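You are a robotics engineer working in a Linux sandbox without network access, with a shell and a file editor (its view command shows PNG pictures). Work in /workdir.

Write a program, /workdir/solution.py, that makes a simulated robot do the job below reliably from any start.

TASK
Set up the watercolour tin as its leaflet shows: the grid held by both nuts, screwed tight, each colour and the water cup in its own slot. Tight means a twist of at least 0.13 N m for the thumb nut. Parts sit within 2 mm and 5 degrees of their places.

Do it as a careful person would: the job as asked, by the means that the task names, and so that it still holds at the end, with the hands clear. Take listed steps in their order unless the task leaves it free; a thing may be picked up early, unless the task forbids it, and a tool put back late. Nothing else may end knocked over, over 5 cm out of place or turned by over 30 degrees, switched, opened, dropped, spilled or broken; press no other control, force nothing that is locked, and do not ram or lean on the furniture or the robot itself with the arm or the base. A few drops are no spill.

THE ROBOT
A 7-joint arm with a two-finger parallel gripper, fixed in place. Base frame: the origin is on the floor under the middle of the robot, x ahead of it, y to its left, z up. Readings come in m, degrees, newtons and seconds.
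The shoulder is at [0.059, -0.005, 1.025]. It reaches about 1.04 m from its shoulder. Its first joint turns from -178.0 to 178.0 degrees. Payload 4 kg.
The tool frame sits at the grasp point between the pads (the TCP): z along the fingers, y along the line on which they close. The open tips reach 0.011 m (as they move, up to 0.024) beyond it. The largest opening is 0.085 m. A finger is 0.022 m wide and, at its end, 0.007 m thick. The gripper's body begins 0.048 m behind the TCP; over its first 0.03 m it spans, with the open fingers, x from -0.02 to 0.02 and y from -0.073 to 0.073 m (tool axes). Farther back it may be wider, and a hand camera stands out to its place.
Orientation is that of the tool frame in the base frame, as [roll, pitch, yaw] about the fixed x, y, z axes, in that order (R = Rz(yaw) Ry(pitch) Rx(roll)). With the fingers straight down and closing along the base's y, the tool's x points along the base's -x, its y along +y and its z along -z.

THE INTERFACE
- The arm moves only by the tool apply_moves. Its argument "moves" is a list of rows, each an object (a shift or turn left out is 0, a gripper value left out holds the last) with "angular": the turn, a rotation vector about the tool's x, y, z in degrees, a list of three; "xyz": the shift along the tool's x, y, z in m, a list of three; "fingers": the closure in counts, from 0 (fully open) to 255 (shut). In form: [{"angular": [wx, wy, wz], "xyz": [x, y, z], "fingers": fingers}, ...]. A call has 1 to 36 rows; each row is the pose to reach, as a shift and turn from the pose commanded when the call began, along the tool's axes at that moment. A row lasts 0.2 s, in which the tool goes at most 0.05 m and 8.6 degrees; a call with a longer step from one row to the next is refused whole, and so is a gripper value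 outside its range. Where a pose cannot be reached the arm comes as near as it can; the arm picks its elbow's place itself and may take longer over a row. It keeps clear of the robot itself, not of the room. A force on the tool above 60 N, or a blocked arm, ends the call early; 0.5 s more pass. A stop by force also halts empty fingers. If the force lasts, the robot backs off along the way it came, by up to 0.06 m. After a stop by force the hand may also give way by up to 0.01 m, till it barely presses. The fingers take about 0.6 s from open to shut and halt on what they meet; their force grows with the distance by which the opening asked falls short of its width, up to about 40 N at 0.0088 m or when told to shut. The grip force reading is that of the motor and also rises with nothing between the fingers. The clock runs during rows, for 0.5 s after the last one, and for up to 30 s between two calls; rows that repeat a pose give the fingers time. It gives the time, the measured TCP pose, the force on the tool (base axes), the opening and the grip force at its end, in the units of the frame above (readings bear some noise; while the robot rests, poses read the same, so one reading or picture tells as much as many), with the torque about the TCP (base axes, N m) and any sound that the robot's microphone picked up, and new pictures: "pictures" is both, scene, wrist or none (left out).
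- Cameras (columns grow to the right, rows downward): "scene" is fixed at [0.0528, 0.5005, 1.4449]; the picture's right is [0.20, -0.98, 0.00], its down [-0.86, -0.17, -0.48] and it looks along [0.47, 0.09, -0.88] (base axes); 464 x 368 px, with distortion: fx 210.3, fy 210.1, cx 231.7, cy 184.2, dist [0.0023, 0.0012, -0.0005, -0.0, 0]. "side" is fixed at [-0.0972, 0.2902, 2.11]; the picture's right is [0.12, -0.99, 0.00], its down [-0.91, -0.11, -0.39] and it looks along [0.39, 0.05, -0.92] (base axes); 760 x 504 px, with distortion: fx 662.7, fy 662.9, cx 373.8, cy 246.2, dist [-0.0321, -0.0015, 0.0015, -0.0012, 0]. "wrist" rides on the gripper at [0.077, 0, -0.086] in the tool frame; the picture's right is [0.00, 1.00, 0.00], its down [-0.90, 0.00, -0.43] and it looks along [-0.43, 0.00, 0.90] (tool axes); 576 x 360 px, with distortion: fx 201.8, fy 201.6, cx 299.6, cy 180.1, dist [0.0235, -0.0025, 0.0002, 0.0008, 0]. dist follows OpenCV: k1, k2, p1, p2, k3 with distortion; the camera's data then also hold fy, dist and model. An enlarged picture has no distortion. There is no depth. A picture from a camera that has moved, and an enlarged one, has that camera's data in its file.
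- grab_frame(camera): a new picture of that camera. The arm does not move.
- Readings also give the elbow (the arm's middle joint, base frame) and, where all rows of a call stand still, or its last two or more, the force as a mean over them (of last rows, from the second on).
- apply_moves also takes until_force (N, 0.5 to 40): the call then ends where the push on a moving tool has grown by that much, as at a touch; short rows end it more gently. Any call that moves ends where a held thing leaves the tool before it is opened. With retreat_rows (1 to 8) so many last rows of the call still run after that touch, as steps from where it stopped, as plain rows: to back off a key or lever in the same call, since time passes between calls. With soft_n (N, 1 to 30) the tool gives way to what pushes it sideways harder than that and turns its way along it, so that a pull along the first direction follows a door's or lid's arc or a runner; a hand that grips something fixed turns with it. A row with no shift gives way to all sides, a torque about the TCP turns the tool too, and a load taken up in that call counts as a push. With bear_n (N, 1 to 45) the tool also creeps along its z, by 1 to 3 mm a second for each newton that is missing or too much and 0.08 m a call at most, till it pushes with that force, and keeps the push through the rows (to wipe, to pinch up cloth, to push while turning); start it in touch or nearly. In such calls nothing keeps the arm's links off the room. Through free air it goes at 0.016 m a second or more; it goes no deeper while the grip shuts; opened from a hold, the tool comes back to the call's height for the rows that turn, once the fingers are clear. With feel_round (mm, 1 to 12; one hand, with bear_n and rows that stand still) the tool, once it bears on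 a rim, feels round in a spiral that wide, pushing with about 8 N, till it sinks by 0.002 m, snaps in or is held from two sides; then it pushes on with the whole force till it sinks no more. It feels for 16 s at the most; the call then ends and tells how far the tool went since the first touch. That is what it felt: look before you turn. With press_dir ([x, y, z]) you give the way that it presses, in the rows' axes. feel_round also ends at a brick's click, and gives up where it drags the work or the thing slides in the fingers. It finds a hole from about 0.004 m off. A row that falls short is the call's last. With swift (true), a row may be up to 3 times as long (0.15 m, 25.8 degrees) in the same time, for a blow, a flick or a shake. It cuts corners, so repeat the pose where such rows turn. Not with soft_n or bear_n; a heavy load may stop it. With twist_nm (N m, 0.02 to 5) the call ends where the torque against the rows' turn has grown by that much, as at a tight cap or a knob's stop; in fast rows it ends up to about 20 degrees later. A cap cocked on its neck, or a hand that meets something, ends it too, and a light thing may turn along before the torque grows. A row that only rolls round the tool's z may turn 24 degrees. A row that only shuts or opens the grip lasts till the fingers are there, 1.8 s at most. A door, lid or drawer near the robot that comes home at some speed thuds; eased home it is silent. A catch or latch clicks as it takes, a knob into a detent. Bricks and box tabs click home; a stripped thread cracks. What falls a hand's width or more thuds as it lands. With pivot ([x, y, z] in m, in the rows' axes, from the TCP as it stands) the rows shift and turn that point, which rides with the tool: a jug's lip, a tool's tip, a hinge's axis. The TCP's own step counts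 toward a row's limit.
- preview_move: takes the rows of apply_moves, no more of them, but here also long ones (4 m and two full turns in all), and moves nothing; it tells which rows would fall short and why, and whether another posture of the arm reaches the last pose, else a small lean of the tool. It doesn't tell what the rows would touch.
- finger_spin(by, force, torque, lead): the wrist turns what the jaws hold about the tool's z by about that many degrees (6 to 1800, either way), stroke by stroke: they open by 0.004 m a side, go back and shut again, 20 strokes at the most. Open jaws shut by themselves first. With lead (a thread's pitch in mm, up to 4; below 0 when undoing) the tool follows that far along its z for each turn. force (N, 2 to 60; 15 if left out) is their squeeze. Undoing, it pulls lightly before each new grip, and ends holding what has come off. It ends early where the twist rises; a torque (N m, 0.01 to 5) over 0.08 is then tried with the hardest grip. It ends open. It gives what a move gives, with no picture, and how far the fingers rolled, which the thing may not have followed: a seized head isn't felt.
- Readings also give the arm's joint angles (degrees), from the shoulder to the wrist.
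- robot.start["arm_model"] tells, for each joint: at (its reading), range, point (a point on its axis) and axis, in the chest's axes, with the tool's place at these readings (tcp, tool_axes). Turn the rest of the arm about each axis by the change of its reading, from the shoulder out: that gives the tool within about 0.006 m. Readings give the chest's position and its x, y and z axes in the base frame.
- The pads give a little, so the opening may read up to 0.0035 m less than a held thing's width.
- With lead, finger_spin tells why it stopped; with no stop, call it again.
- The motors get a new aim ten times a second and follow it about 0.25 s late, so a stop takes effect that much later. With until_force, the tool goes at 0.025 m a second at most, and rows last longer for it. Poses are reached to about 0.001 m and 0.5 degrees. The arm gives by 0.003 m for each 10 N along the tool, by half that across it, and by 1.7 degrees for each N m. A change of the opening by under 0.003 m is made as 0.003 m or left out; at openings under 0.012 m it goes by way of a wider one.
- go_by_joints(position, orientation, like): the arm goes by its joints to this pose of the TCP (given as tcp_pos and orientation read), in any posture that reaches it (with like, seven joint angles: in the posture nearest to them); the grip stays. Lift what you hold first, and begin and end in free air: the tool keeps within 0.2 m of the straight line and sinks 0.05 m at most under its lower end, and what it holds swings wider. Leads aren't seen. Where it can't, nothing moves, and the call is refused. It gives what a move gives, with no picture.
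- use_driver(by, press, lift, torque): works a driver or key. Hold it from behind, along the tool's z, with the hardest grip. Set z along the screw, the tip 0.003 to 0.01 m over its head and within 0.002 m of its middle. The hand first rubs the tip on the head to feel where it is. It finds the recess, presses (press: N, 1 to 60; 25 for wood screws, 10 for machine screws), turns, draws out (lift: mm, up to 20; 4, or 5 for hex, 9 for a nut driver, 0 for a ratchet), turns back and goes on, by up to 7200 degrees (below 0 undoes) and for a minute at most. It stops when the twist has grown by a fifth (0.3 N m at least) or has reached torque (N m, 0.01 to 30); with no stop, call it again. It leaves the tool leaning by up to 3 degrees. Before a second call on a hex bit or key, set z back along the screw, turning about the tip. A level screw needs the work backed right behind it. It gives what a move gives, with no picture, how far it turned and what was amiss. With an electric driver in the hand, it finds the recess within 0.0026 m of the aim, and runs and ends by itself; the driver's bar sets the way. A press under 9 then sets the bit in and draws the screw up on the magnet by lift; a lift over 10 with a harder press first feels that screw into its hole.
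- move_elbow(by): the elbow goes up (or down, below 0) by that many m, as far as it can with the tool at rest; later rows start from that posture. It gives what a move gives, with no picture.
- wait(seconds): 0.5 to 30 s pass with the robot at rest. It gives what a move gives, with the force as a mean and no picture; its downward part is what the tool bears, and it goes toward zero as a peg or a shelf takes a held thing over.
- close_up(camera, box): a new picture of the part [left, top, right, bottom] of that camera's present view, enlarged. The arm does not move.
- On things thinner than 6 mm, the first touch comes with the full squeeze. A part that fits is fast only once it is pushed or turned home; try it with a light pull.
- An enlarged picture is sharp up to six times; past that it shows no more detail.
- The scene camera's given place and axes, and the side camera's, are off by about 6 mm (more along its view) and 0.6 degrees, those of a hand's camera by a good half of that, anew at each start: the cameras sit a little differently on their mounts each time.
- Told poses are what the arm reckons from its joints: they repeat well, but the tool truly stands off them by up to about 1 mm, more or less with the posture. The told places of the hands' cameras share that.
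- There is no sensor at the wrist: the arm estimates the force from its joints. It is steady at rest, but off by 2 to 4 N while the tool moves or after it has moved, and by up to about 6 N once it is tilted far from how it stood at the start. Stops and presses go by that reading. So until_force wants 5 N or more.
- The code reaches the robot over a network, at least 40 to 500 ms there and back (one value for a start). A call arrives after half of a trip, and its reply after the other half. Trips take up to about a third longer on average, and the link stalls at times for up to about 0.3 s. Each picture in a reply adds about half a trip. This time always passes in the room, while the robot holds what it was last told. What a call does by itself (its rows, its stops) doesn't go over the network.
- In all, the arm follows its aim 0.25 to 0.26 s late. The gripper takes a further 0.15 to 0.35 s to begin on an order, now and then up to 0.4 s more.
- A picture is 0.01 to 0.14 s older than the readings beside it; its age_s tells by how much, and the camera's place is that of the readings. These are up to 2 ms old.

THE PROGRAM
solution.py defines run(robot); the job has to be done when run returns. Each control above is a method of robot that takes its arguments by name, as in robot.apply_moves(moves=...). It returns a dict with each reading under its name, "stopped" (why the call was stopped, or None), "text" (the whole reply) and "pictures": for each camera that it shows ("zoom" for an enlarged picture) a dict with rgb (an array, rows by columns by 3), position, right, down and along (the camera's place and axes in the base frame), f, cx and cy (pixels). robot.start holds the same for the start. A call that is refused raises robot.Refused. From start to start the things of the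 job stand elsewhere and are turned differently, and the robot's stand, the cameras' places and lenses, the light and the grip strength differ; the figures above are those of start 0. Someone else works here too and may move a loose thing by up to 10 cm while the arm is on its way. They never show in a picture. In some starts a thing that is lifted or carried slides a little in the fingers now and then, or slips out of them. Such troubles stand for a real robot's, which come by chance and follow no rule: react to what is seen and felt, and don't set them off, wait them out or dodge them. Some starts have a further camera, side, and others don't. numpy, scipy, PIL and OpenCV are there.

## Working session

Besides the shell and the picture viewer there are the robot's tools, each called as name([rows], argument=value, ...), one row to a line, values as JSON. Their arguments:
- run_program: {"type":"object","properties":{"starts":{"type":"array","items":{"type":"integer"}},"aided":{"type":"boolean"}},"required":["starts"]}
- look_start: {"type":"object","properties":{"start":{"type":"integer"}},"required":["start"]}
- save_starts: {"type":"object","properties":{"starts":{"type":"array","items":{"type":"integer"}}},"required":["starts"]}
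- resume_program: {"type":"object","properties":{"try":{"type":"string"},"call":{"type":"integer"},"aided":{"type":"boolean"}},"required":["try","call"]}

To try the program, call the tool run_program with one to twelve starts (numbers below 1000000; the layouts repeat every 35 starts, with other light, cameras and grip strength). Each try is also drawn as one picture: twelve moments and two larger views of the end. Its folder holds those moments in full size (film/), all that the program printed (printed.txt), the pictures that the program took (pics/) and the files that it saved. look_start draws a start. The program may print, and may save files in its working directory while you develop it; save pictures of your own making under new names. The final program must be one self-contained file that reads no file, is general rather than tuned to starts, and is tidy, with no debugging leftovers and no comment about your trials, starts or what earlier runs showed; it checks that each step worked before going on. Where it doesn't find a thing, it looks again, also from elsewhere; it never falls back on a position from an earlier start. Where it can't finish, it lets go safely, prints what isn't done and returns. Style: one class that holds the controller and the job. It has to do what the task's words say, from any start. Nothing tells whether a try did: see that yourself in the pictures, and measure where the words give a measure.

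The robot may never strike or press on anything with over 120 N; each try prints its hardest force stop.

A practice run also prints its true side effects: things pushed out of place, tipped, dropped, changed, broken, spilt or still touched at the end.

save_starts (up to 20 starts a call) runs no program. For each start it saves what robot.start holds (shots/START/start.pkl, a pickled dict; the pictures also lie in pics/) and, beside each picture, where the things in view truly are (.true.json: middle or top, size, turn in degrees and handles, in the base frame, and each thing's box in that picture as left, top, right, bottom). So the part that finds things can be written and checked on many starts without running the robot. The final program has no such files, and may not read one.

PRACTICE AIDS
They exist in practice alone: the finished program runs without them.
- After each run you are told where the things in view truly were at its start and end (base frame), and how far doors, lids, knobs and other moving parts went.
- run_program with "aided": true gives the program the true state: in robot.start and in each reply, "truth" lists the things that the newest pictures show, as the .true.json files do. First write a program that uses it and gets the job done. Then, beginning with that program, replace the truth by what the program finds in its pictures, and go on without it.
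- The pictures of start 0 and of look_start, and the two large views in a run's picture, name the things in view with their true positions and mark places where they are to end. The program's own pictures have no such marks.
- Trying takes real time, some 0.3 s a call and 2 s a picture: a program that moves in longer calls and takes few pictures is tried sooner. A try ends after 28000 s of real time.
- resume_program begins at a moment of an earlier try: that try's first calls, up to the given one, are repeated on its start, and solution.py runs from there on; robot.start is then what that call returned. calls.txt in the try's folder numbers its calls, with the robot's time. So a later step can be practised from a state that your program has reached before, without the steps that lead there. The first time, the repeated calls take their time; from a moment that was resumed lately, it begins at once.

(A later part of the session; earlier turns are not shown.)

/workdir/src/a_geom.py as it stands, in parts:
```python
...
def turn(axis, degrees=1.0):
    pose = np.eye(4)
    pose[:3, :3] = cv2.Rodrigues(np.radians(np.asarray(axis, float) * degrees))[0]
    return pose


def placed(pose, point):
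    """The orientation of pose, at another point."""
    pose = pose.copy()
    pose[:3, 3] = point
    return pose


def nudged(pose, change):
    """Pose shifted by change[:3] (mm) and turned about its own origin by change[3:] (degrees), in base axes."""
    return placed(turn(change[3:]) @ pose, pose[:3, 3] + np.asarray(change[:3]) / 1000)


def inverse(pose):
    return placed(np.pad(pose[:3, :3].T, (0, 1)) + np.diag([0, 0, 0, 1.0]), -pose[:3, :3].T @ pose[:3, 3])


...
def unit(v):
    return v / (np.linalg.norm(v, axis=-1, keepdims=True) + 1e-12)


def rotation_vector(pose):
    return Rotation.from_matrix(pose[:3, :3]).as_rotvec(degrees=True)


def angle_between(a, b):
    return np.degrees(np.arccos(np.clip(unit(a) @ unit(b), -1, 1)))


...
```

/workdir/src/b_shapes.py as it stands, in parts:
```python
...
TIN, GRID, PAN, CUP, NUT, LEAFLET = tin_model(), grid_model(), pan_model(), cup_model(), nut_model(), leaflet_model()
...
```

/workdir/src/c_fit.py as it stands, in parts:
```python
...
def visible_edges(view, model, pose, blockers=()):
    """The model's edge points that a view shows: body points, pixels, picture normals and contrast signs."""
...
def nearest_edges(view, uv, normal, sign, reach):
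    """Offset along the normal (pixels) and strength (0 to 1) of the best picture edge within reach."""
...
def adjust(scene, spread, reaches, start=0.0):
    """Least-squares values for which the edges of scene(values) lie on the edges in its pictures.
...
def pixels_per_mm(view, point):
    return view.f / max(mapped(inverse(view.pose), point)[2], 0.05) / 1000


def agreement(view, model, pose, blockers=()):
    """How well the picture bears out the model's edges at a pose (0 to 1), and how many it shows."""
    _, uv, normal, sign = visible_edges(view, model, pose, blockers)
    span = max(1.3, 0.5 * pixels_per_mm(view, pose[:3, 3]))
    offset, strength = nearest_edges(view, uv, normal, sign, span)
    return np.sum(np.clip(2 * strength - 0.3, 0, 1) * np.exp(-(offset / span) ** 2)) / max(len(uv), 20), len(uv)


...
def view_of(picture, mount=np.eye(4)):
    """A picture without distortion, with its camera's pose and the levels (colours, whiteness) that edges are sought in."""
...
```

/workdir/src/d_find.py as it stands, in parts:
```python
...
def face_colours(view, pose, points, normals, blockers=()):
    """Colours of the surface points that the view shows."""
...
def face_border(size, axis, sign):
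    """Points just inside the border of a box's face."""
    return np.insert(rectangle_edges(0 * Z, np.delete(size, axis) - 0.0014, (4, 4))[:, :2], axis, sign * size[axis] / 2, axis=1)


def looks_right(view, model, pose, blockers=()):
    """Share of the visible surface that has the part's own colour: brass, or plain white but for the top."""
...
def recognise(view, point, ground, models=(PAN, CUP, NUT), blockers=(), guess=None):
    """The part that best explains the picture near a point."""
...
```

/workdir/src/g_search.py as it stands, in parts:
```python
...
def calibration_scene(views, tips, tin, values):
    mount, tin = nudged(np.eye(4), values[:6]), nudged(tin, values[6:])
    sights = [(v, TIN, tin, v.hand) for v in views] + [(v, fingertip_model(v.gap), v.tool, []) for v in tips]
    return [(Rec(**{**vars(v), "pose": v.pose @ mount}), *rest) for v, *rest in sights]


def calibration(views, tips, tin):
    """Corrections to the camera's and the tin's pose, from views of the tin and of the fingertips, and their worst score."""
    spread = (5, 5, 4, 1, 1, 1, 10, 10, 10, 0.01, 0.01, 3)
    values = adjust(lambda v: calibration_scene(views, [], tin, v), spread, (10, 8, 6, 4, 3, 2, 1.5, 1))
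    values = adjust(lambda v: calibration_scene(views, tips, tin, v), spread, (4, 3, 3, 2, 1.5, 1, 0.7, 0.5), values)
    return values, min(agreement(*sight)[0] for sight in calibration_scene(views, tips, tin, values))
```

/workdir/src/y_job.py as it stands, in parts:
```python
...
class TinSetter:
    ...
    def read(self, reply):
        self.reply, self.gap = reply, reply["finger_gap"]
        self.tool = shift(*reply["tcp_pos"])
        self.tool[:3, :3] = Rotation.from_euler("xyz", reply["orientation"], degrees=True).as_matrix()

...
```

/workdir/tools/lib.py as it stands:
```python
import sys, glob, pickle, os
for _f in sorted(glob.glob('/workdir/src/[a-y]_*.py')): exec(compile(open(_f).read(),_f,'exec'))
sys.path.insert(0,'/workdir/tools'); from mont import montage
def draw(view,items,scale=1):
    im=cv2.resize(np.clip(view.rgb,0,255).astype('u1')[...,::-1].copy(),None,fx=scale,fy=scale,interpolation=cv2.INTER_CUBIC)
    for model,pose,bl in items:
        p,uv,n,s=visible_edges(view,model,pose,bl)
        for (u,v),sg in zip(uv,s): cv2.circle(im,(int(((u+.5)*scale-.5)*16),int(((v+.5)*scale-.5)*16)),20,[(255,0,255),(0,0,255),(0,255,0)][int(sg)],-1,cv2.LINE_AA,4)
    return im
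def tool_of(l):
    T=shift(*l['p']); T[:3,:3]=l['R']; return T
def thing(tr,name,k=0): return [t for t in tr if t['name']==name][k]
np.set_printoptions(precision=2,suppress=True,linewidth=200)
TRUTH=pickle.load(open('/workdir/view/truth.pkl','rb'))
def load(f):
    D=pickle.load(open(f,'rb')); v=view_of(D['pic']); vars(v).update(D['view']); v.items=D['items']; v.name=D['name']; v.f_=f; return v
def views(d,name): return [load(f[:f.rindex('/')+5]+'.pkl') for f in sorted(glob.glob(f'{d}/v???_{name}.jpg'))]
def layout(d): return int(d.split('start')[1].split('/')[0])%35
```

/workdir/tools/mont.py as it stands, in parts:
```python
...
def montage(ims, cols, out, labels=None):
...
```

```bash
cd /workdir; python3 - <<'E'
exec(open('/workdir/tools/lib.py').read())
for d in ('runs/011_start0','runs/013_start28','runs/013_start17'):
    last=None
    for f in sorted(glob.glob(d+'/v???.pkl')):
        D=pickle.load(open(f,'rb')); p=D['pic']; v=D['view']
        cam=view_of(p).pose; o=inverse(v['tool'])@cam
        if last is not None and np.allclose(last,o,atol=1e-6): continue
        last=o
        print(f[-8:],D['name'],o[:3,3]*1000,rotation_vector(o), np.array(p['position']), v['tool'][:3,3]*1000, p.get('age_s'))
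print(p.keys(), p['position'],p['right'])
E
sed -n 1,16p runs/013_start28/moves.txt | cut -c1-330
```

```text
v000.pkl cal [ 77.42  -0.34 -86.09] [-20.   -20.01  88.36] [0.43 0.5  0.98] [393.5 459.  876.8] 0.02
v001.pkl cal [ 77.36   0.74 -86.23] [-19.93 -20.08  88.33] [0.36 0.54 0.94] [402.4 475.1 854. ] 0.015
v002.pkl cal [ 76.8   -0.73 -86.3 ] [-20.1  -19.95  88.36] [0.48 0.43 0.94] [410.8 469.4 853.5] 0.031
v003.pkl cal [ 76.8   -0.73 -86.4 ] [-20.1  -19.95  88.36] [0.48 0.43 0.94] [410.8 469.4 853.5] 0.036
v004.pkl cal [ 76.8   -0.73 -86.4 ] [-20.11 -19.95  88.36] [0.48 0.43 0.94] [410.8 469.4 853.5] 0.029
v005.pkl grid [ 76.45  -0.62 -86.07] [-20.1  -19.96  88.4 ] [0.32 0.62 0.92] [263.9 668.6 836.4] 0.028
v006.pkl held grid [ 76.73  -0.59 -86.2 ] [-20.04 -19.97  88.37] [0.53 0.41 0.89] [471.2 457.8 801.6] 0.03
v007.pkl held grid [ 76.55  -0.82 -86.4 ] [-20.05 -19.99  88.38] [0.53 0.4  0.88] [470.9 456.5 792.9] 0.041
v008.pkl seated grid [ 77.66  -0.26 -85.73] [-20.02 -20.14  88.36] [0.43 0.5  0.98] [393.1 459.4 875.6] 0.018
v009.pkl observe [ 77.69  -0.22 -85.91] [-20.07 -20.08  88.3 ] [0.24 0.61 0.92] [188.5 557.8 831.5] 0.03
v010.pkl held nut [ 77.6   -0.15 -86.4 ] [-20.02 -20.11  88.31] [0.41 0.63 0.88] [352.1 571.  794.1] 0.035
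v011.pkl observe [ 77.4    0.23 -85.83] [-20.04 -20.1   88.33] [0.38 0.64 0.92] [352.5 571.4 830.1] 0.021
v012.pkl observe [ 77.62  -0.37 -86.07] [-20.02 -20.09  88.31] [0.34 0.49 0.91] [321.5 415.7 822.4] 0.028
v013.pkl held nut [ 77.6   -0.42 -86.07] [-20.06 -20.09  88.38] [0.56 0.48 0.88] [509.4 420.8 795.7] 0.043
v014.pkl observe [ 77.5   -0.91 -86.28] [-20.11 -19.97  88.33] [0.58 0.46 0.92] [508.6 420.6 832.1] 0.045
v015.pkl observe [ 76.87  -0.78 -86.33] [-20.12 -20.    88.28] [0.76 0.35 0.92] [691.  350.  829.8] 0.039
v016.pkl observe [ 76.72   1.04 -86.14] [-19.92 -19.98  88.37] [0.18 0.65 0.92] [250.8 625.1 835.6] 0.023
v017.pkl held pan [ 77.47  -0.14 -86.4 ] [-19.97 -20.02  88.36] [0.46 0.62 0.88] [407.8 568.1 796.2] 0.022
v018.pkl observe [ 77.6   -0.48 -86.37] [-20.09 -20.08  88.3 ] [0.51 0.36 0.91] [441.1 322.4 825.9] 0.017
v019.pkl held pan [ 77.53  -0.13 -86.12] [-20.04 -20.12  88.33] [0.49 0.6  0.88] [432.8 544.6 795.7] 0.019
v020.pkl observe [ 77.32   0.14 -86.29] [-20.03 -20.04  88.33] [0.68 0.47 0.92] [631.8 425.2 831.4] 0.043
v021.pkl observe [ 76.89  -0.82 -86.37] [-20.06 -19.97  88.28] [0.33 0.6  0.92] [251.5 625.6 835.3] 0.019
v022.pkl held pan [ 77.52  -0.32 -86.3 ] [-20.03 -20.03  88.34] [0.51 0.58 0.88] [456.6 520.6 795.9] 0.041
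v023.pkl observe [ 77.67  -0.05 -86.14] [-20.07 -20.09  88.39] [0.17 0.69 0.93] [110.9 635.1 847.1] 0.03
v024.pkl held cup [ 76.46  -0.57 -86.3 ] [-20.03 -19.97  88.4 ] [0.49 0.44 0.89] [431.8 495.3 806.2] 0.042
v000.pkl cal [ 77.47  -0.73 -86.1 ] [-19.94 -20.11  88.38] [0.4  0.35 0.94] [445.2 289.1 858.5] 0.038
v001.pkl cal [ 76.18   0.51 -86.33] [-20.08 -19.87  88.32] [0.51 0.24 0.95] [448.3 285.5 859.6] 0.032
v002.pkl cal [ 76.43  -0.72 -86.7 ] [-20.05 -20.05  88.39] [0.48 0.32 0.96] [467.2 307.9 851.4] 0.041
v003.pkl cal [ 76.37  -0.79 -86.73] [-20.06 -20.05  88.4 ] [0.48 0.32 0.96] [467.3 307.9 851.4] 0.03
v004.pkl cal [ 76.37  -0.79 -86.73] [-20.05 -20.05  88.4 ] [0.48 0.32 0.96] [467.3 307.9 851.4] 0.031
v005.pkl map [ 76.28  -0.35 -86.19] [-20.01 -20.12  88.35] [0.44 0.27 1.2 ] [ 405.   241.3 1094.5] 0.034
v006.pkl search [ 76.3   -0.48 -85.97] [-20.04 -20.06  88.38] [0.13 0.47 1.12] [  89.3  435.6 1018.2] 0.014
v007.pkl sighting [ 76.32  -0.48 -86.07] [-20.02 -20.05  88.39] [0.13 0.47 1.12] [  89.3  435.6 1018.2] 0.037
v008.pkl sighting [ 76.32  -0.48 -86.07] [-20.04 -20.05  88.38] [0.13 0.47 1.12] [  89.3  435.6 1018.2] 0.04
v012.pkl sighting [ 76.32  -0.48 -86.07] [-20.03 -20.05  88.38] [0.13 0.47 1.12] [  89.3  435.6 1018.2] 0.035
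v013.pkl sighting [ 76.32  -0.48 -86.07] [-20.03 -20.06  88.38] [0.13 0.47 1.12] [  89.3  435.6 1018.2] 0.032
v014.pkl sighting [ 76.32  -0.48 -86.07] [-20.04 -20.05  88.38] [0.13 0.47 1.12] [  89.3  435.6 1018.2] 0.041
v015.pkl sighting [ 76.32  -0.48 -86.07] [-20.03 -20.06  88.38] [0.13 0.47 1.12] [  89.3  435.6 1018.2] 0.015
v016.pkl sighting [ 76.32  -0.48 -86.07] [-20.04 -20.05  88.38] [0.13 0.47 1.12] [  89.3  435.6 1018.2] 0.035
v017.pkl sighting [ 76.32  -0.48 -86.07] [-20.03 -20.06  88.38] [0.13 0.47 1.12] [  89.3  435.6 1018.2] 0.035
v018.pkl sighting [ 76.32  -0.48 -86.07] [-20.04 -20.05  88.38] [0.13 0.47 1.12] [  89.3  435.6 1018.2] 0.016
v019.pkl sighting [ 76.32  -0.48 -86.07] [-20.04 -20.05  88.38] [0.13 0.47 1.12] [  89.3  435.6 1018.2] 0.039
v020.pkl search [ 76.11  -0.59 -86.24] [-20.01 -20.02  88.31] [0.38 0.22 1.12] [ 344.8  180.7 1016. ] 0.023
v021.pkl sighting [ 76.14  -0.59 -86.34] [-20.   -20.    88.32] [0.38 0.22 1.12] [ 344.8  180.7 1016. ] 0.019
v022.pkl sighting [ 76.11  -0.59 -86.24] [-20.01 -20.01  88.32] [0.38 0.22 1.12] [ 344.8  180.7 1016. ] 0.015
v023.pkl sighting [ 76.11  -0.59 -86.24] [-20.   -20.01  88.32] [0.38 0.22 1.12] [ 344.8  180.7 1016. ] 0.046
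v024.pkl sighting [ 76.11  -0.59 -86.24] [-20.01 -20.01  88.32] [0.38 0.22 1.12] [ 344.8  180.7 1016. ] 0.039
v027.pkl sighting [ 76.11  -0.59 -86.24] [-20.   -20.01  88.33] [0.38 0.22 1.12] [ 344.8  180.7 1016. ] 0.042
v028.pkl sighting [ 76.11  -0.59 -86.24] [-20.01 -20.01  88.33] [0.38 0.22 1.12] [ 344.8  180.7 1016. ] 0.024
v029.pkl sighting [ 76.11  -0.59 -86.24] [-20.   -20.01  88.32] [0.38 0.22 1.12] [ 344.8  180.7 1016. ] 0.029
v030.pkl sighting [ 76.11  -0.59 -86.24] [-20.   -20.01  88.32] [0.38 0.22 1.12] [ 344.8  180.7 1016. ] 0.033
v031.pkl sighting [ 76.11  -0.59 -86.24] [-20.01 -20.01  88.32] [0.38 0.22 1.12] [ 344.8  180.7 1016. ] 0.028
v032.pkl sighting [ 76.11  -0.59 -86.24] [-20.   -20.01  88.32] [0.38 0.22 1.12] [ 344.8  180.7 1016. ] 0.021
v033.pkl sighting [ 76.11  -0.59 -86.24] [-20.01 -20.01  88.33] [0.38 0.22 1.12] [ 344.8  180.7 1016. ] 0.04
v034.pkl sighting [ 76.11  -0.59 -86.24] [-20.01 -20.01  88.32] [0.38 0.22 1.12] [ 344.8  180.7 1016. ] 0.031
v035.pkl search [ 76.48  -0.6  -86.24] [-20.08 -20.1   88.37] [ 0.62 -0.01  1.12] [ 579.4  -50.2 1016.5] 0.042
v036.pkl sighting [ 76.5   -0.74 -86.34] [-20.07 -20.08  88.37] [ 0.62 -0.01  1.12] [ 579.4  -50.2 1016.5] 0.015
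v037.pkl sighting [ 76.48  -0.74 -86.24] [-20.07 -20.11  88.37] [ 0.62 -0.01  1.12] [ 579.4  -50.2 1016.5] 0.04
v038.pkl sighting [ 76.48  -0.74 -86.24] [-20.07 -20.1   88.37] [ 0.62 -0.01  1.12] [ 579.4  -50.2 1016.5] 0.021
v039.pkl sighting [ 76.48  -0.74 -86.24] [-20.07 -20.1   88.37] [ 0.62 -0.01  1.12] [ 579.4  -50.2 1016.5] 0.016
v040.pkl sighting [ 76.48  -0.74 -86.24] [-20.07 -20.1   88.37] [ 0.62 -0.01  1.12] [ 579.4  -50.2 1016.5] 0.04
v041.pkl sighting [ 76.48  -0.74 -86.24] [-20.07 -20.1   88.37] [ 0.62 -0.01  1.12] [ 579.4  -50.2 1016.5] 0.015
v042.pkl sighting [ 76.48  -0.74 -86.24] [-20.07 -20.1   88.37] [ 0.62 -0.01  1.12] [ 579.4  -50.2 1016.5] 0.024
v043.pkl sighting [ 76.41  -0.67 -86.26] [-20.07 -20.1   88.37] [ 0.62 -0.01  1.12] [ 579.4  -50.2 1016.5] 0.033
v044.pkl sighting [ 76.41  -0.67 -86.26] [-20.07 -20.1   88.37] [ 0.62 -0.01  1.12] [ 579.4  -50.2 1016.5] 0.025
v045.pkl sighting [ 76.48  -0.74 -86.24] [-20.07 -20.1   88.37] [ 0.62 -0.01  1.12] [ 579.4  -50.2 1016.5] 0.042
v046.pkl sighting [ 76.41  -0.67 -86.26] [-20.07 -20.1   88.37] [ 0.62 -0.01  1.12] [ 579.4  -50.2 1016.5] 0.018
v047.pkl search [ 76.38  -0.93 -86.45] [-20.06 -20.    88.36] [0.74 0.12 1.12] [ 705.7   78.3 1017.2] 0.019
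v048.pkl sighting [ 76.3   -0.93 -86.68] [-20.06 -19.98  88.37] [0.74 0.12 1.12] [ 705.7   78.3 1017.2] 0.024
v049.pkl sighting [ 76.34  -0.86 -86.57] [-20.06 -19.99  88.37] [0.74 0.12 1.12] [ 705.7   78.3 1017.2] 0.029
v051.pkl sighting [ 76.34  -0.86 -86.57] [-20.06 -19.99  88.37] [0.74 0.12 1.12] [ 705.7   78.3 1017.2] 0.044
v054.pkl sighting [ 76.34  -0.86 -86.57] [-20.06 -19.98  88.37] [0.74 0.12 1.12] [ 705.7   78.3 1017.2] 0.019
v055.pkl sighting [ 76.34  -0.86 -86.57] [-20.06 -19.99  88.37] [0.74 0.12 1.12] [ 705.7   78.3 1017.2] 0.031
v058.pkl sighting [ 76.34  -0.86 -86.57] [-20.06 -19.99  88.37] [0.74 0.12 1.12] [ 705.7   78.3 1017.2] 0.023
v060.pkl search [ 76.38  -0.3  -85.99] [-20.   -20.06  88.37] [0.51 0.35 1.12] [ 471.1  309.6 1016.8] 0.044
v061.pkl sighting [ 76.36  -0.3  -85.9 ] [-20.01 -20.07  88.37] [0.51 0.35 1.12] [ 471.1  309.6 1016.8] 0.029
v062.pkl sighting [ 76.38  -0.3  -85.99] [-20.   -20.06  88.37] [0.51 0.35 1.12] [ 471.1  309.6 1016.8] 0.014
v063.pkl sighting [ 76.36  -0.3  -85.9 ] [-20.   -20.06  88.37] [0.51 0.35 1.12] [ 471.1  309.6 1016.8] 0.016
v064.pkl sighting [ 76.36  -0.3  -85.9 ] [-20.   -20.06  88.37] [0.51 0.35 1.12] [ 471.1  309.6 1016.8] 0.033
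v068.pkl sighting [ 76.36  -0.3  -85.9 ] [-20.   -20.06  88.36] [0.51 0.35 1.12] [ 471.1  309.6 1016.8] 0.034
v069.pkl sighting [ 76.36  -0.3  -85.9 ] [-20.   -20.06  88.37] [0.51 0.35 1.12] [ 471.1  309.6 1016.8] 0.023
v072.pkl search [ 76.21  -0.54 -86.55] [-20.04 -20.07  88.39] [0.28 0.54 1.12] [ 244.1  506.2 1015.9] 0.021
v073.pkl sighting [ 76.23  -0.53 -86.65] [-20.03 -20.06  88.39] [0.28 0.54 1.12] [ 244.1  506.2 1015.9] 0.024
v074.pkl sighting [ 76.21  -0.54 -86.55] [-20.03 -20.06  88.39] [0.28 0.54 1.12] [ 244.1  506.2 1015.9] 0.034
v080.pkl sighting [ 76.21  -0.54 -86.55] [-20.03 -20.06  88.38] [0.28 0.54 1.12] [ 244.1  506.2 1015.9] 0.031
v081.pkl sighting [ 76.21  -0.54 -86.55] [-20.03 -20.06  88.39] [0.28 0.54 1.12] [ 244.1  506.2 1015.9] 0.036
v000.pkl cal [ 75.93   0.5  -86.24] [-20.15 -19.97  88.4 ] [0.37 0.39 0.94] [412.  328.6 856.4] 0.024
v001.pkl cal [ 77.8   -0.7  -86.23] [-19.9  -19.96  88.31] [0.48 0.28 0.94] [420.9 319.8 857.4] 0.025
v002.pkl cal [ 77.38   0.71 -85.63] [-19.91 -19.86  88.38] [0.46 0.36 0.96] [438.2 345.8 851. ] 0.02
v003.pkl cal [ 77.38   0.71 -85.63] [-19.92 -19.86  88.39] [0.46 0.36 0.96] [438.3 345.9 851. ] 0.037
v004.pkl cal [ 77.38   0.71 -85.63] [-19.91 -19.86  88.38] [0.46 0.36 0.96] [438.3 345.9 851. ] 0.042
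v005.pkl map [ 77.33   0.86 -85.86] [-19.99 -19.8   88.41] [0.41 0.31 1.2 ] [ 374.   279.3 1095.8] 0.014
v006.pkl search [ 77.34   1.09 -85.98] [-19.99 -19.93  88.42] [0.1  0.51 1.12] [  58.5  471.2 1019.8] 0.02
v007.pkl sighting [ 77.3    1.16 -86.09] [-19.97 -19.92  88.42] [0.1  0.51 1.12] [  58.5  471.2 1019.8] 0.045
v008.pkl sighting [ 77.3    1.16 -86.09] [-19.98 -19.93  88.42] [0.1  0.51 1.12] [  58.5  471.2 1019.8] 0.039
v009.pkl sighting [ 77.3    1.16 -86.09] [-19.98 -19.92  88.42] [0.1  0.51 1.12] [  58.5  471.2 1019.8] 0.014
v012.pkl sighting [ 77.3    1.16 -86.09] [-19.98 -19.92  88.42] [0.1  0.51 1.12] [  58.5  471.2 1019.8] 0.04
v016.pkl sighting [ 77.3    1.16 -86.09] [-19.98 -19.93  88.42] [0.1  0.51 1.12] [  58.5  471.2 1019.8] 0.019
v017.pkl sighting [ 77.3    1.16 -86.09] [-19.98 -19.92  88.42] [0.1  0.51 1.12] [  58.5  471.2 1019.8] 0.02
v018.pkl sighting [ 77.3    1.16 -86.09] [-19.98 -19.92  88.42] [0.1  0.51 1.12] [  58.5  471.2 1019.8] 0.026
v019.pkl search [ 77.46   0.47 -86.22] [-19.98 -19.88  88.41] [0.35 0.25 1.12] [ 315.3  217.5 1019.1] 0.043
v020.pkl sighting [ 77.47   0.32 -86.22] [-19.99 -19.86  88.4 ] [0.35 0.25 1.12] [ 315.3  217.5 1019.1] 0.028
v021.pkl sighting [ 77.47   0.32 -86.22] [-19.99 -19.87  88.4 ] [0.35 0.25 1.12] [ 315.3  217.5 1019.1] 0.047
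v022.pkl sighting [ 77.47   0.32 -86.22] [-19.99 -19.87  88.41] [0.35 0.25 1.12] [ 315.3  217.5 1019.1] 0.046
v023.pkl sighting [ 77.47   0.32 -86.22] [-19.99 -19.87  88.41] [0.35 0.25 1.12] [ 315.3  217.5 1019.1] 0.04
v024.pkl sighting [ 77.47   0.32 -86.22] [-19.99 -19.87  88.4 ] [0.35 0.25 1.12] [ 315.3  217.5 1019.1] 0.017
v025.pkl sighting [ 77.47   0.32 -86.22] [-19.99 -19.87  88.41] [0.35 0.25 1.12] [ 315.3  217.5 1019.1] 0.016
v026.pkl sighting [ 77.47   0.32 -86.22] [-19.99 -19.87  88.41] [0.35 0.25 1.12] [ 315.3  217.5 1019.1] 0.031
v027.pkl sighting [ 77.47   0.32 -86.22] [-19.99 -19.87  88.41] [0.35 0.25 1.12] [ 315.3  217.5 1019.1] 0.042
v030.pkl sighting [ 77.47   0.32 -86.22] [-19.99 -19.87  88.4 ] [0.35 0.25 1.12] [ 315.3  217.5 1019.1] 0.016
v031.pkl sighting [ 77.47   0.32 -86.22] [-19.99 -19.87  88.41] [0.35 0.25 1.12] [ 315.3  217.5 1019.1] 0.016
v032.pkl sighting [ 77.47   0.32 -86.22] [-19.99 -19.87  88.4 ] [0.35 0.25 1.12] [ 315.3  217.5 1019.1] 0.04
v033.pkl sighting [ 77.47   0.32 -86.22] [-19.99 -19.87  88.41] [0.35 0.25 1.12] [ 315.3  217.5 1019.1] 0.026
v034.pkl sighting [ 77.47   0.32 -86.22] [-19.99 -19.87  88.41] [0.35 0.25 1.12] [ 315.3  217.5 1019.1] 0.046
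v035.pkl search [ 77.31   0.45 -86.22] [-19.94 -19.86  88.37] [0.59 0.02 1.12] [ 549.1  -13.5 1019.2] 0.024
v036.pkl sighting [ 77.33   0.31 -86.32] [-19.94 -19.85  88.38] [0.59 0.02 1.12] [ 549.1  -13.5 1019.2] 0.029
v037.pkl sighting [ 77.33   0.31 -86.32] [-19.94 -19.85  88.38] [0.59 0.02 1.12] [ 549.1  -13.5 1019.2] 0.038
v038.pkl sighting [ 77.33   0.31 -86.32] [-19.94 -19.85  88.38] [0.59 0.02 1.12] [ 549.1  -13.5 1019.2] 0.018
v039.pkl sighting [ 77.33   0.31 -86.32] [-19.94 -19.85  88.38] [0.59 0.02 1.12] [ 549.1  -13.5 1019.2] 0.028
v040.pkl sighting [ 77.33   0.31 -86.32] [-19.94 -19.85  88.38] [0.59 0.02 1.12] [ 549.1  -13.5 1019.2] 0.022
v041.pkl sighting [ 77.33   0.31 -86.32] [-19.94 -19.85  88.38] [0.59 0.02 1.12] [ 549.1  -13.5 1019.2] 0.022
v042.pkl sighting [ 77.33   0.31 -86.32] [-19.94 -19.85  88.38] [0.59 0.02 1.12] [ 549.1  -13.5 1019.2] 0.041
v043.pkl sighting [ 77.33   0.31 -86.32] [-19.94 -19.85  88.38] [0.59 0.02 1.12] [ 549.1  -13.5 1019.2] 0.042
v044.pkl sighting [ 77.33   0.31 -86.32] [-19.94 -19.85  88.38] [0.59 0.02 1.12] [ 549.1  -13.5 1019.2] 0.026
v048.pkl search [ 77.32   0.69 -86.12] [-19.98 -19.89  88.35] [0.71 0.15 1.12] [ 676.1  114.9 1019.7] 0.015
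v049.pkl sighting [ 77.21   0.69 -86.25] [-19.98 -19.88  88.35] [0.71 0.15 1.12] [ 676.1  114.9 1019.7] 0.027
v050.pkl sighting [ 77.28   0.76 -86.24] [-19.99 -19.89  88.35] [0.71 0.15 1.12] [ 676.1  114.9 1019.7] 0.035
v051.pkl sighting [ 77.28   0.76 -86.24] [-19.98 -19.88  88.35] [0.71 0.15 1.12] [ 676.1  114.9 1019.7] 0.034
dict_keys(['position', 'right', 'down', 'along', 'f', 'cx', 'cy', 'age_s', 'rgb']) [0.71 0.15 1.12] [ 0.71 -0.7   0.  ]
1 apply_moves 5 [ 63.05  20.19 -75.2 ] 0 {} | t 2.1 [0.4039, -0.1152, 1.1054] [180.0, 0.0, -180.0] F [0.1, 1.3, 0.9] T [-0.18, 0.01, -0.13] gap 0.0851 0.0 q [  24    8   51   90   -6   85 -153]  []
2 go_by_joints    {'position': [0.37135233916747507, 0.23166727280423663, 1.1046], 'orientation': [180.0, -19.99999999999999, 37.416774294033075], 'like': [np.float64(37.416774294033075), 10, 0, 85, 0, 65, 0]} | t 10.8 [0.371, 0.2319, 1.1045] [-179.9, -20.0, 37.5] F [1.0, 2.5, 1.9] T [-0.49, 0.13, 0.0] gap 0.0851 0.1 q [ 33  -4 
4 apply_moves 15 [  3.66  -1.27 262.66] 0 {} | t 15.1 [0.4452, 0.2891, 0.8585] [-179.9, 0.0, 124.9] F [0.2, -0.7, 2.1] T [0.03, -0.2, 0.07] gap 0.0851 0.0 q [ 26  36 -17  94  13  51  77]  []
6 apply_moves 25 [-5.58  0.59 -0.44] 0 {} | t 21.3 [0.4483, 0.2855, 0.8596] [179.9, -0.2, -34.8] F [0.4, 0.1, 0.7] T [-0.03, -0.03, 0.05] gap 0.0851 0.0 q [ 53  36  26  96 -19  52 -55]  []
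8 apply_moves 15 [  2.5  -29.5    7.86] 0 {} | t 25.4 [0.4672, 0.3079, 0.8514] [-179.8, -30.0, 45.2] F [1.1, 0.2, 2.4] T [-0.21, 0.27, 0.03] gap 0.0851 0.1 q [ 24  30 -12 121  -5   0  17]  []
10 apply_moves 3 [0. 0. 0.] 0 {} | t 27.0 [0.4673, 0.3079, 0.8514] [-179.8, -30.0, 45.2] F [1.3, 0.2, 2.3] T [-0.21, 0.28, 0.03] gap 0.0851 0.0 q [ 24  30 -12 121  -5   0  17]  []
12 apply_moves 3 [0. 0. 0.] 151 {} | t 29.3 [0.4673, 0.3079, 0.8514] [-179.8, -30.0, 45.2] F [1.2, 0.1, 2.3] T [-0.2, 0.27, 0.03] gap 0.0352 0.1 q [ 24  30 -12 121  -5   0  17]  []
14 apply_moves 10 [  43.3     2.42 -255.52] 0 {} | t 32.7 [0.405, 0.2413, 1.0945] [179.8, -18.2, 45.6] F [-0.6, 0.1, 2.9] T [0.01, 0.0, 0.01] gap 0.0851 0.0 q [ 21   3 -11  98  -4  62  15]  []
16 apply_moves 13 [-103.34 -361.3    46.05]  {} | t 41.6 [0.0893, 0.4356, 1.0182] [179.9, -14.9, 45.4] F [0.9, 0.9, 2.1] T [-0.27, 0.1, 0.09] gap 0.0851 0.1 q [ 66  15 -35  99  24  62 -65]  []
31 apply_moves 13 [ -1.55 360.37   1.17]  {} | t 70.2 [0.3448, 0.1807, 1.016] [-179.9, -15.0, 45.3] F [-0.3, 1.9, 2.9] T [-0.36, -0.04, 0.03] gap 0.0851 0.1 q [ 25  -4  -3 118  -6  51  21]  []
47 apply_moves 12 [  1.58 329.46  -1.47]  {} | t 98.7 [0.5794, -0.0502, 1.0165] [-180.0, -15.0, 45.2] F [-0.8, 1.8, 2.2] T [-0.39, -0.15, -0.16] gap 0.0851 0.1 q [ -5  25  13  83 -20  67  68]  []
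60 apply_moves 8 [174.45  -0.32  45.94]  {} | t 121.2 [0.7057, 0.0783, 1.0172] [-179.8, -14.8, 45.4] F [0.0, 1.7, 1.2] T [-0.04, -0.04, 0.04] gap 0.0851 0.0 q [  8  41  13  54 -20  76  50]  []
74 apply_moves 12 [   0.26 -329.39    1.14]  {} | t 146.1 [0.4711, 0.3096, 1.0168] [-179.8, -15.3, 45.4] F [0.5, 1.8, 3.0] T [-0.41, 0.19, 0.09] gap 0.0851 0.1 q [44 19 12 91 -9 56 17]  []
87 apply_moves 11 [ -18.88 -299.96   -4.62]  {} | t 168.2 [0.2441, 0.5062, 1.0159] [179.7, -15.2, 45.4] F [0.6, 1.3, 2.9] T [-0.29, 0.03, 0.23] gap 0.0851 0.0 q [ 81  23  10  85   4  59 -29]  []
```

```bash
cd /workdir; cat > tools/t6.py <<'E'
exec(open('/workdir/tools/lib.py').read())
NOM=placed(turn(np.array([-20.02,-20.01,88.36])),(0.077,0,-0.0862))
for d in sorted(glob.glob('runs/013*')):
    for opt in 'AB':
        C=views(d,'cal')[:5]
        for v in C:
            cam=view_of(pickle.load(open(v.f_,'rb'))['pic']).pose
            if opt=='A': v.pose=cam; v.tool=cam@inverse(NOM)
            else: v.pose=v.tool@NOM
        T=C[0].items[0][1]
        spread = (5, 5, 4, 1, 1, 1, 10, 10, 10, 0.01, 0.01, 3)
        v0 = adjust(lambda v: calibration_scene(C[:3], [], T, v), spread, (10, 8, 6, 4, 3, 2, 1.5, 1))
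        val,sc=calibration(C[:3],C[3:],T)
        t=[t for t in TRUTH[layout(d)] if 'tin' in t['name']][0]
        print(d[-7:],opt,v0[:6],val[:6],'tin',(nudged(T,val[6:])[:3,3]-[*t['centre'][:2],.74])*1000,[round(float(agreement(*s)[0]),2) for s in calibration_scene(C[:3],C[3:],T,val)])
E
python3 tools/t6.py
```

```text
start13 A [-4.16  0.42 -3.86 -0.19  0.08 -0.06] [-4.41  0.54 -3.63 -0.16  0.13 -0.03] tin [-0.73 -1.36 -0.71] [0.97, 0.93, 0.93, 0.99, 0.99]
start13 B [-4.85  0.89 -3.67 -0.11  0.19 -0.  ] [-4.35  0.49 -3.61 -0.19  0.08 -0.08] tin [-0.2  -0.85 -0.81] [0.97, 0.91, 0.92, 0.99, 0.99]
start17 A [ 0.79 -1.99 -1.03 -0.2   0.12 -0.16] [ 0.71 -1.95  0.24 -0.23  0.11  0.14] tin [1.45 1.23 0.4 ] [0.9, 0.9, 0.92, 0.98, 0.96]
start17 B [ 0.5  -1.57  0.51 -0.06  0.12  0.12] [ 0.73 -1.58  0.27 -0.05  0.08  0.09] tin [0.14 1.29 0.49] [0.95, 0.91, 0.91, 0.99, 0.96]
_start2 A [ 2.32 -2.03 -0.52  0.28  0.04 -0.21] [ 2.4  -2.18 -0.37  0.24  0.02 -0.17] tin [ 0.38  0.69 -0.75] [0.94, 0.88, 0.94, 0.99, 0.99]
_start2 B [ 2.38 -1.88 -0.75  0.29  0.12  0.  ] [ 1.99 -2.24 -0.35  0.2   0.22 -0.14] tin [ 0.28 -0.45 -0.71] [0.95, 0.82, 0.94, 0.99, 0.98]
start21 A [2.2  3.4  0.8  0.06 0.05 0.44] [1.75 3.25 1.33 0.   0.17 0.28] tin [ 0.72  0.87 -0.56] [0.95, 0.88, 0.95, 0.95, 0.95]
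start21 B [2.04 3.49 1.71 0.09 0.08 0.46] [1.86 3.38 1.36 0.08 0.13 0.32] tin [ 0.17  0.07 -0.59] [0.94, 0.9, 0.96, 0.93, 0.94]
start28 A [ 1.6  -2.01  3.87  0.13  0.06  0.1 ] [ 1.54 -2.05  4.09  0.11  0.08  0.12] tin [-1.01 -0.1   0.01] [0.97, 0.92, 0.92, 0.99, 0.99]
start28 B [ 1.62 -2.1   3.98  0.16  0.04  0.22] [ 1.63 -1.89  4.04  0.2   0.05  0.15] tin [0.28 0.26 0.03] [0.95, 0.92, 0.93, 0.99, 0.99]
_start9 A [ 0.09  0.11 -0.14  0.08  0.1   0.11] [-0.08  0.15  0.04  0.09  0.14  0.09] tin [-0.64  0.99 -0.09] [0.97, 0.93, 0.95, 0.98, 0.99]
_start9 B [0.04 0.4  0.44 0.17 0.1  0.07] [-0.11  0.33  0.04  0.16  0.14  0.05] tin [-0.17 -0.13  0.09] [0.97, 0.94, 0.95, 0.99, 0.99]
```

```bash
cd /workdir; cat > tools/ev.py <<'E'
# recogniser on stored close-ups: python3 tools/ev.py 'runs/013*' [max negatives per run]
exec(open('/workdir/tools/lib.py').read())
import multiprocessing, time
cv2.setNumThreads(1)
def job(a):
    f,t=a; v=load(f); t0=time.process_time(); s=recognise(v,v.point,v.ground,blockers=v.hand)
    return f,t,s.model.name,s.pose,s.score,(s.paint.rgb,s.paint.share) if s.paint else None,time.process_time()-t0
jobs=[]
for d in sorted(sum((glob.glob(g) for g in sys.argv[1].split(',')),[])):
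    tr=[t for t in TRUTH[layout(d)] if max(t['size'])<.06]; neg=[]
    for j in sorted(glob.glob(d+'/v???_sighting.jpg')):
        f=j[:-13]+'.pkl'; D=pickle.load(open(f,'rb'))['view']; p=D['point']; eye=D['pose'][:3,3]
        dd=[np.linalg.norm(np.cross(unit(p-eye),t['centre']-eye)) for t in tr]; i=np.argmin(dd)
        if dd[i]<.013: jobs.append((f,tr[i]))
        elif dd[i]>.04: neg.append((f,None))
    n=int(sys.argv[2]) if len(sys.argv)>2 else 0
    jobs+=[neg[k] for k in np.unique(np.linspace(0,len(neg)-1,min(n,len(neg))).astype(int))]
R=multiprocessing.Pool(2).map(job,jobs,1); pickle.dump(R,open('view/ev.pkl','wb'))
ims=[];lab=[]; good=[]
for f,t,name,pose,score,paint,dt in R:
    if t is not None:
        e=np.linalg.norm(pose[:3,3]-t['centre'])*1000; tilt=angle_between(pose[:3,2],Z)
        ok=t['name'].endswith(name) and e<8 and abs(min(tilt,180-tilt if name=='nut' else 180)-min(t['tilt'],180-t['tilt'] if name=='nut' else 180))<15
        if ok: good.append(score)
        if ok and score>.7: continue
    elif score<.5: continue
    v=load(f); ims.append(draw(v,[({'pan':PAN,'cup':CUP,'nut':NUT}[name],pose,v.hand)],.6)); lab.append('%s %s %s %.2f %s'%(f[14:-4],t['name'][:6] if t else 'NONE',name,score,'e%.0f t%.0f/%.0f'%(e,tilt,t['tilt']) if t else ''))
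print('pos',sum(r[1] is not None for r in R),'ok',len(good),np.percentile(good,[0,5,10,25,50]),'neg',np.sort([r[4] for r in R if r[1] is None])[::-1][:12],'cpu %.1f'%np.mean([r[6] for r in R]),'shown',len(ims))
if ims: montage(ims[:30],5,'view/m1.png',lab)
E
time python3 tools/ev.py 'runs/013*' 15
```

```text
pos 70 ok 67 [0.61 0.68 0.81 0.89 0.92] neg [0.73 0.73 0.72 0.71 0.69 0.69 0.69 0.68 0.67 0.67 0.67 0.65] cpu 1.5 shown 52
real	2m6.263s
user	3m59.056s
sys	0m3.122s
```

View /workdir/view/m1.png

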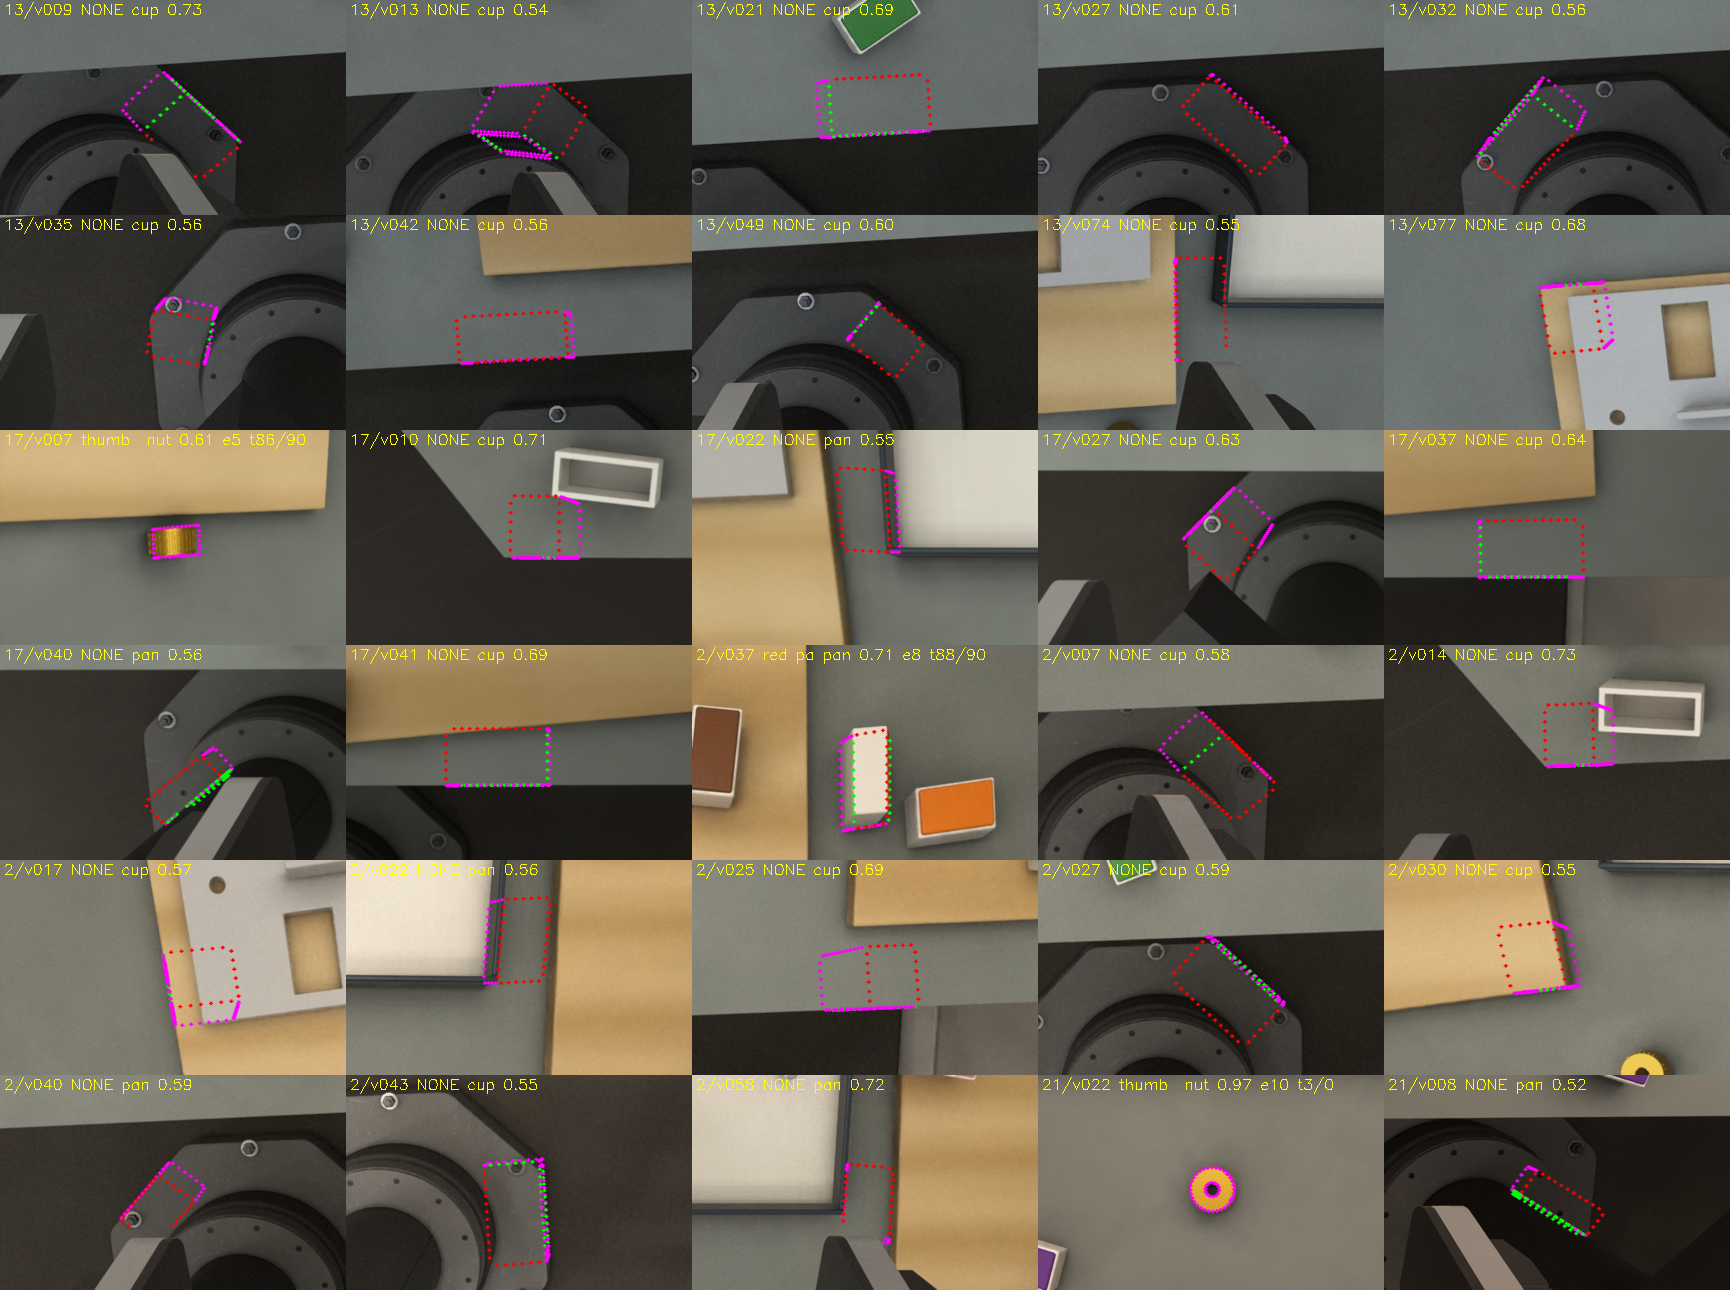

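```bash
cd /workdir; python3 - <<'E'
exec(open('/workdir/tools/lib.py').read())
R=pickle.load(open('view/ev.pkl','rb'))
def feats(v,model,pose):
    _, uv, normal, sign = visible_edges(v, model, pose, v.hand)
    ppm=pixels_per_mm(v, pose[:3, 3]); span = max(1.3, 0.5 * ppm)
    offset, strength = nearest_edges(v, uv, normal, sign, span)
    sup=np.clip(2 * strength - 0.3, 0, 1) * np.exp(-(offset / span) ** 2)
    w=1/(np.exp(-np.sum((uv[:,None]-uv[None])**2,2)/(2.5*ppm)**2)).sum(1)
    top=np.nan; 
    if model is not NUT:
        body=model.solids[0]; P=pose@body.pose; ax=np.abs(P[2,:3]).argmax(); sg=np.sign(P[2,ax])
        rgb=face_colours(v,P,face_border(2*body.half,ax,sg),sg*np.eye(3)[ax],v.hand)
        if len(rgb): top=np.percentile((rgb/v.white).min(1),50)
    return np.average(sup,weights=w),top,np.percentile(v.levels[...,3],75)/v.white.min(),looks_right(v,model,pose,v.hand)
M={'pan':PAN,'cup':CUP,'nut':NUT}
F=np.array([(t is not None,name=='nut',score,*feats(load(f),M[name],pose)) for f,t,name,pose,score,paint,dt in R])
P=F[F[:,0]==1]; N=F[F[:,0]==0]
print(P[np.argsort(P[:,3])][:8,1:]); print(P[np.argsort(P[:,4])][:8,1:]); print(np.nanpercentile(P[:,4],[10,50,90]))
print(N[np.argsort(-N[:,3])][:14,1:])
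for f,t,name,pose,score,paint,dt in sorted([r for r in R if r[1] and r[5]],key=lambda r:r[1]['name']): print(t['name'][:6],f[14:16],paint[0],paint[1],end=' | ')
E
```

```text
[[1.   0.61 0.63  nan 0.54 0.88]
 [0.   0.65 0.63 0.87 0.78 1.  ]
 [1.   0.65 0.66  nan 0.47 0.88]
 [0.   0.73 0.7  0.86 0.76 0.98]
 [0.   0.59 0.71 0.94 0.84 0.93]
 [0.   0.71 0.75 0.85 0.43 1.  ]
 [0.   0.66 0.77 0.91 0.85 0.92]
 [1.   0.82 0.81  nan 0.49 1.  ]]
[[0.   0.94 0.96 0.54 0.38 1.  ]
 [0.   0.93 0.93 0.55 0.44 1.  ]
 [0.   0.96 0.97 0.55 0.38 1.  ]
 [0.   0.91 0.92 0.56 0.43 1.  ]
 [0.   0.92 0.93 0.56 0.44 1.  ]
 [0.   0.93 0.95 0.59 0.41 0.98]
 [0.   0.94 0.95 0.61 0.43 1.  ]
 [0.   0.93 0.96 0.62 0.39 1.  ]]
[0.6  0.73 0.89]
[[0.   0.61 0.69 0.41 0.93 0.99]
 [0.   0.72 0.64 0.33 0.49 1.  ]
 [0.   0.67 0.62 0.41 0.55 1.  ]
 [0.   0.62 0.61 0.33 0.85 1.  ]
 [0.   0.57 0.6  0.36 0.83 0.95]
 [0.   0.6  0.56 0.26 0.31 1.  ]
 [0.   0.56 0.55 0.38 0.51 1.  ]
 [0.   0.55 0.53 0.36 0.76 1.  ]
 [0.   0.65 0.52 0.4  0.94 1.  ]
 [0.   0.61 0.51 0.22 0.51 1.  ]
 [0.   0.54 0.5  0.18 0.49 1.  ]
 [0.   0.55 0.5  0.37 0.61 0.88]
 [0.   0.38 0.49 0.38 0.47 0.94]
 [0.   0.44 0.49 0.47 0.59 0.89]]
black  17 [0.15 0.14 0.14] 1.0 | blue p 13 [0.3  0.4  0.78] 1.0 | blue p 17 [0.17 0.26 0.59] 1.0 | blue p 2/ [0.32 0.36 0.6 ] 1.0 | blue p 28 [0.31 0.37 0.67] 1.0 | blue p 9/ [0.18 0.28 0.63] 1.0 | brown  13 [0.4  0.26 0.18] 1.0 | brown  17 [0.38 0.24 0.17] 1.0 | brown  2/ [0.43 0.28 0.19] 1.0 | brown  21 [0.41 0.26 0.18] 1.0 | brown  28 [0.37 0.23 0.17] 1.0 | brown  9/ [0.44 0.29 0.22] 1.0 | green  13 [0.26 0.53 0.28] 1.0 | green  17 [0.31 0.48 0.32] 1.0 | green  2/ [0.35 0.57 0.32] 1.0 | green  21 [0.19 0.44 0.18] 1.0 | green  28 [0.07 0.13 0.07] 1.0 | green  28 [0.47 0.59 0.45] 0.3 | green  28 [0.9  0.9  0.88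] 0.3 | green  28 [0.09 0.14 0.08] 1.0 | green  9/ [0.19 0.44 0.2 ] 1.0 | orange 13 [0.83 0.44 0.13] 1.0 | orange 17 [0.82 0.43 0.1 ] 1.0 | orange 2/ [0.84 0.44 0.13] 1.0 | orange 21 [1.02 0.61 0.31] 1.0 | orange 28 [0.92 0.55 0.31] 1.0 | orange 9/ [0.81 0.47 0.22] 1.0 | pink p 13 [0.89 0.46 0.63] 1.0 | pink p 17 [0.9  0.47 0.62] 1.0 | pink p 2/ [0.93 0.47 0.61] 1.0 | pink p 21 [0.96 0.5  0.67] 1.0 | pink p 28 [0.73 0.4  0.52] 1.0 | pink p 9/ [0.74 0.37 0.51] 1.0 | purple 13 [0.42 0.29 0.58] 1.0 | purple 17 [0.31 0.17 0.41] 1.0 | purple 2/ [0.35 0.2  0.46] 1.0 | purple 21 [0.43 0.24 0.58] 1.0 | purple 9/ [0.44 0.32 0.6 ] 1.0 | red pa 13 [0.74 0.18 0.16] 1.0 | red pa 17 [0.62 0.19 0.18] 1.0 | red pa 2/ [0.61 0.28 0.25] 0.3 | red pa 21 [0.68 0.17 0.15] 1.0 | red pa 28 [0.63 0.16 0.15] 1.0 | red pa 9/ [0.83 0.29 0.29] 1.0 | teal p 13 [0.2  0.56 0.6 ] 1.0 | teal p 17 [0.26 0.54 0.56] 1.0 | teal p 2/ [0.26 0.6  0.61] 1.0 | teal p 21 [0.28 0.64 0.67] 1.0 | teal p 28 [0.19 0.5  0.54] 1.0 | teal p 9/ [0.17 0.57 0.61] 1.0 | yellow 13 [0.84 0.71 0.12] 1.0 | yellow 17 [0.71 0.59 0.13] 1.0 | yellow 2/ [0.9  0.75 0.26] 1.0 | yellow 21 [0.95 0.81 0.19] 1.0 | yellow 28 [0.7  0.57 0.12] 1.0 | yellow 9/ [0.76 0.67 0.36] 0.3 | 
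```

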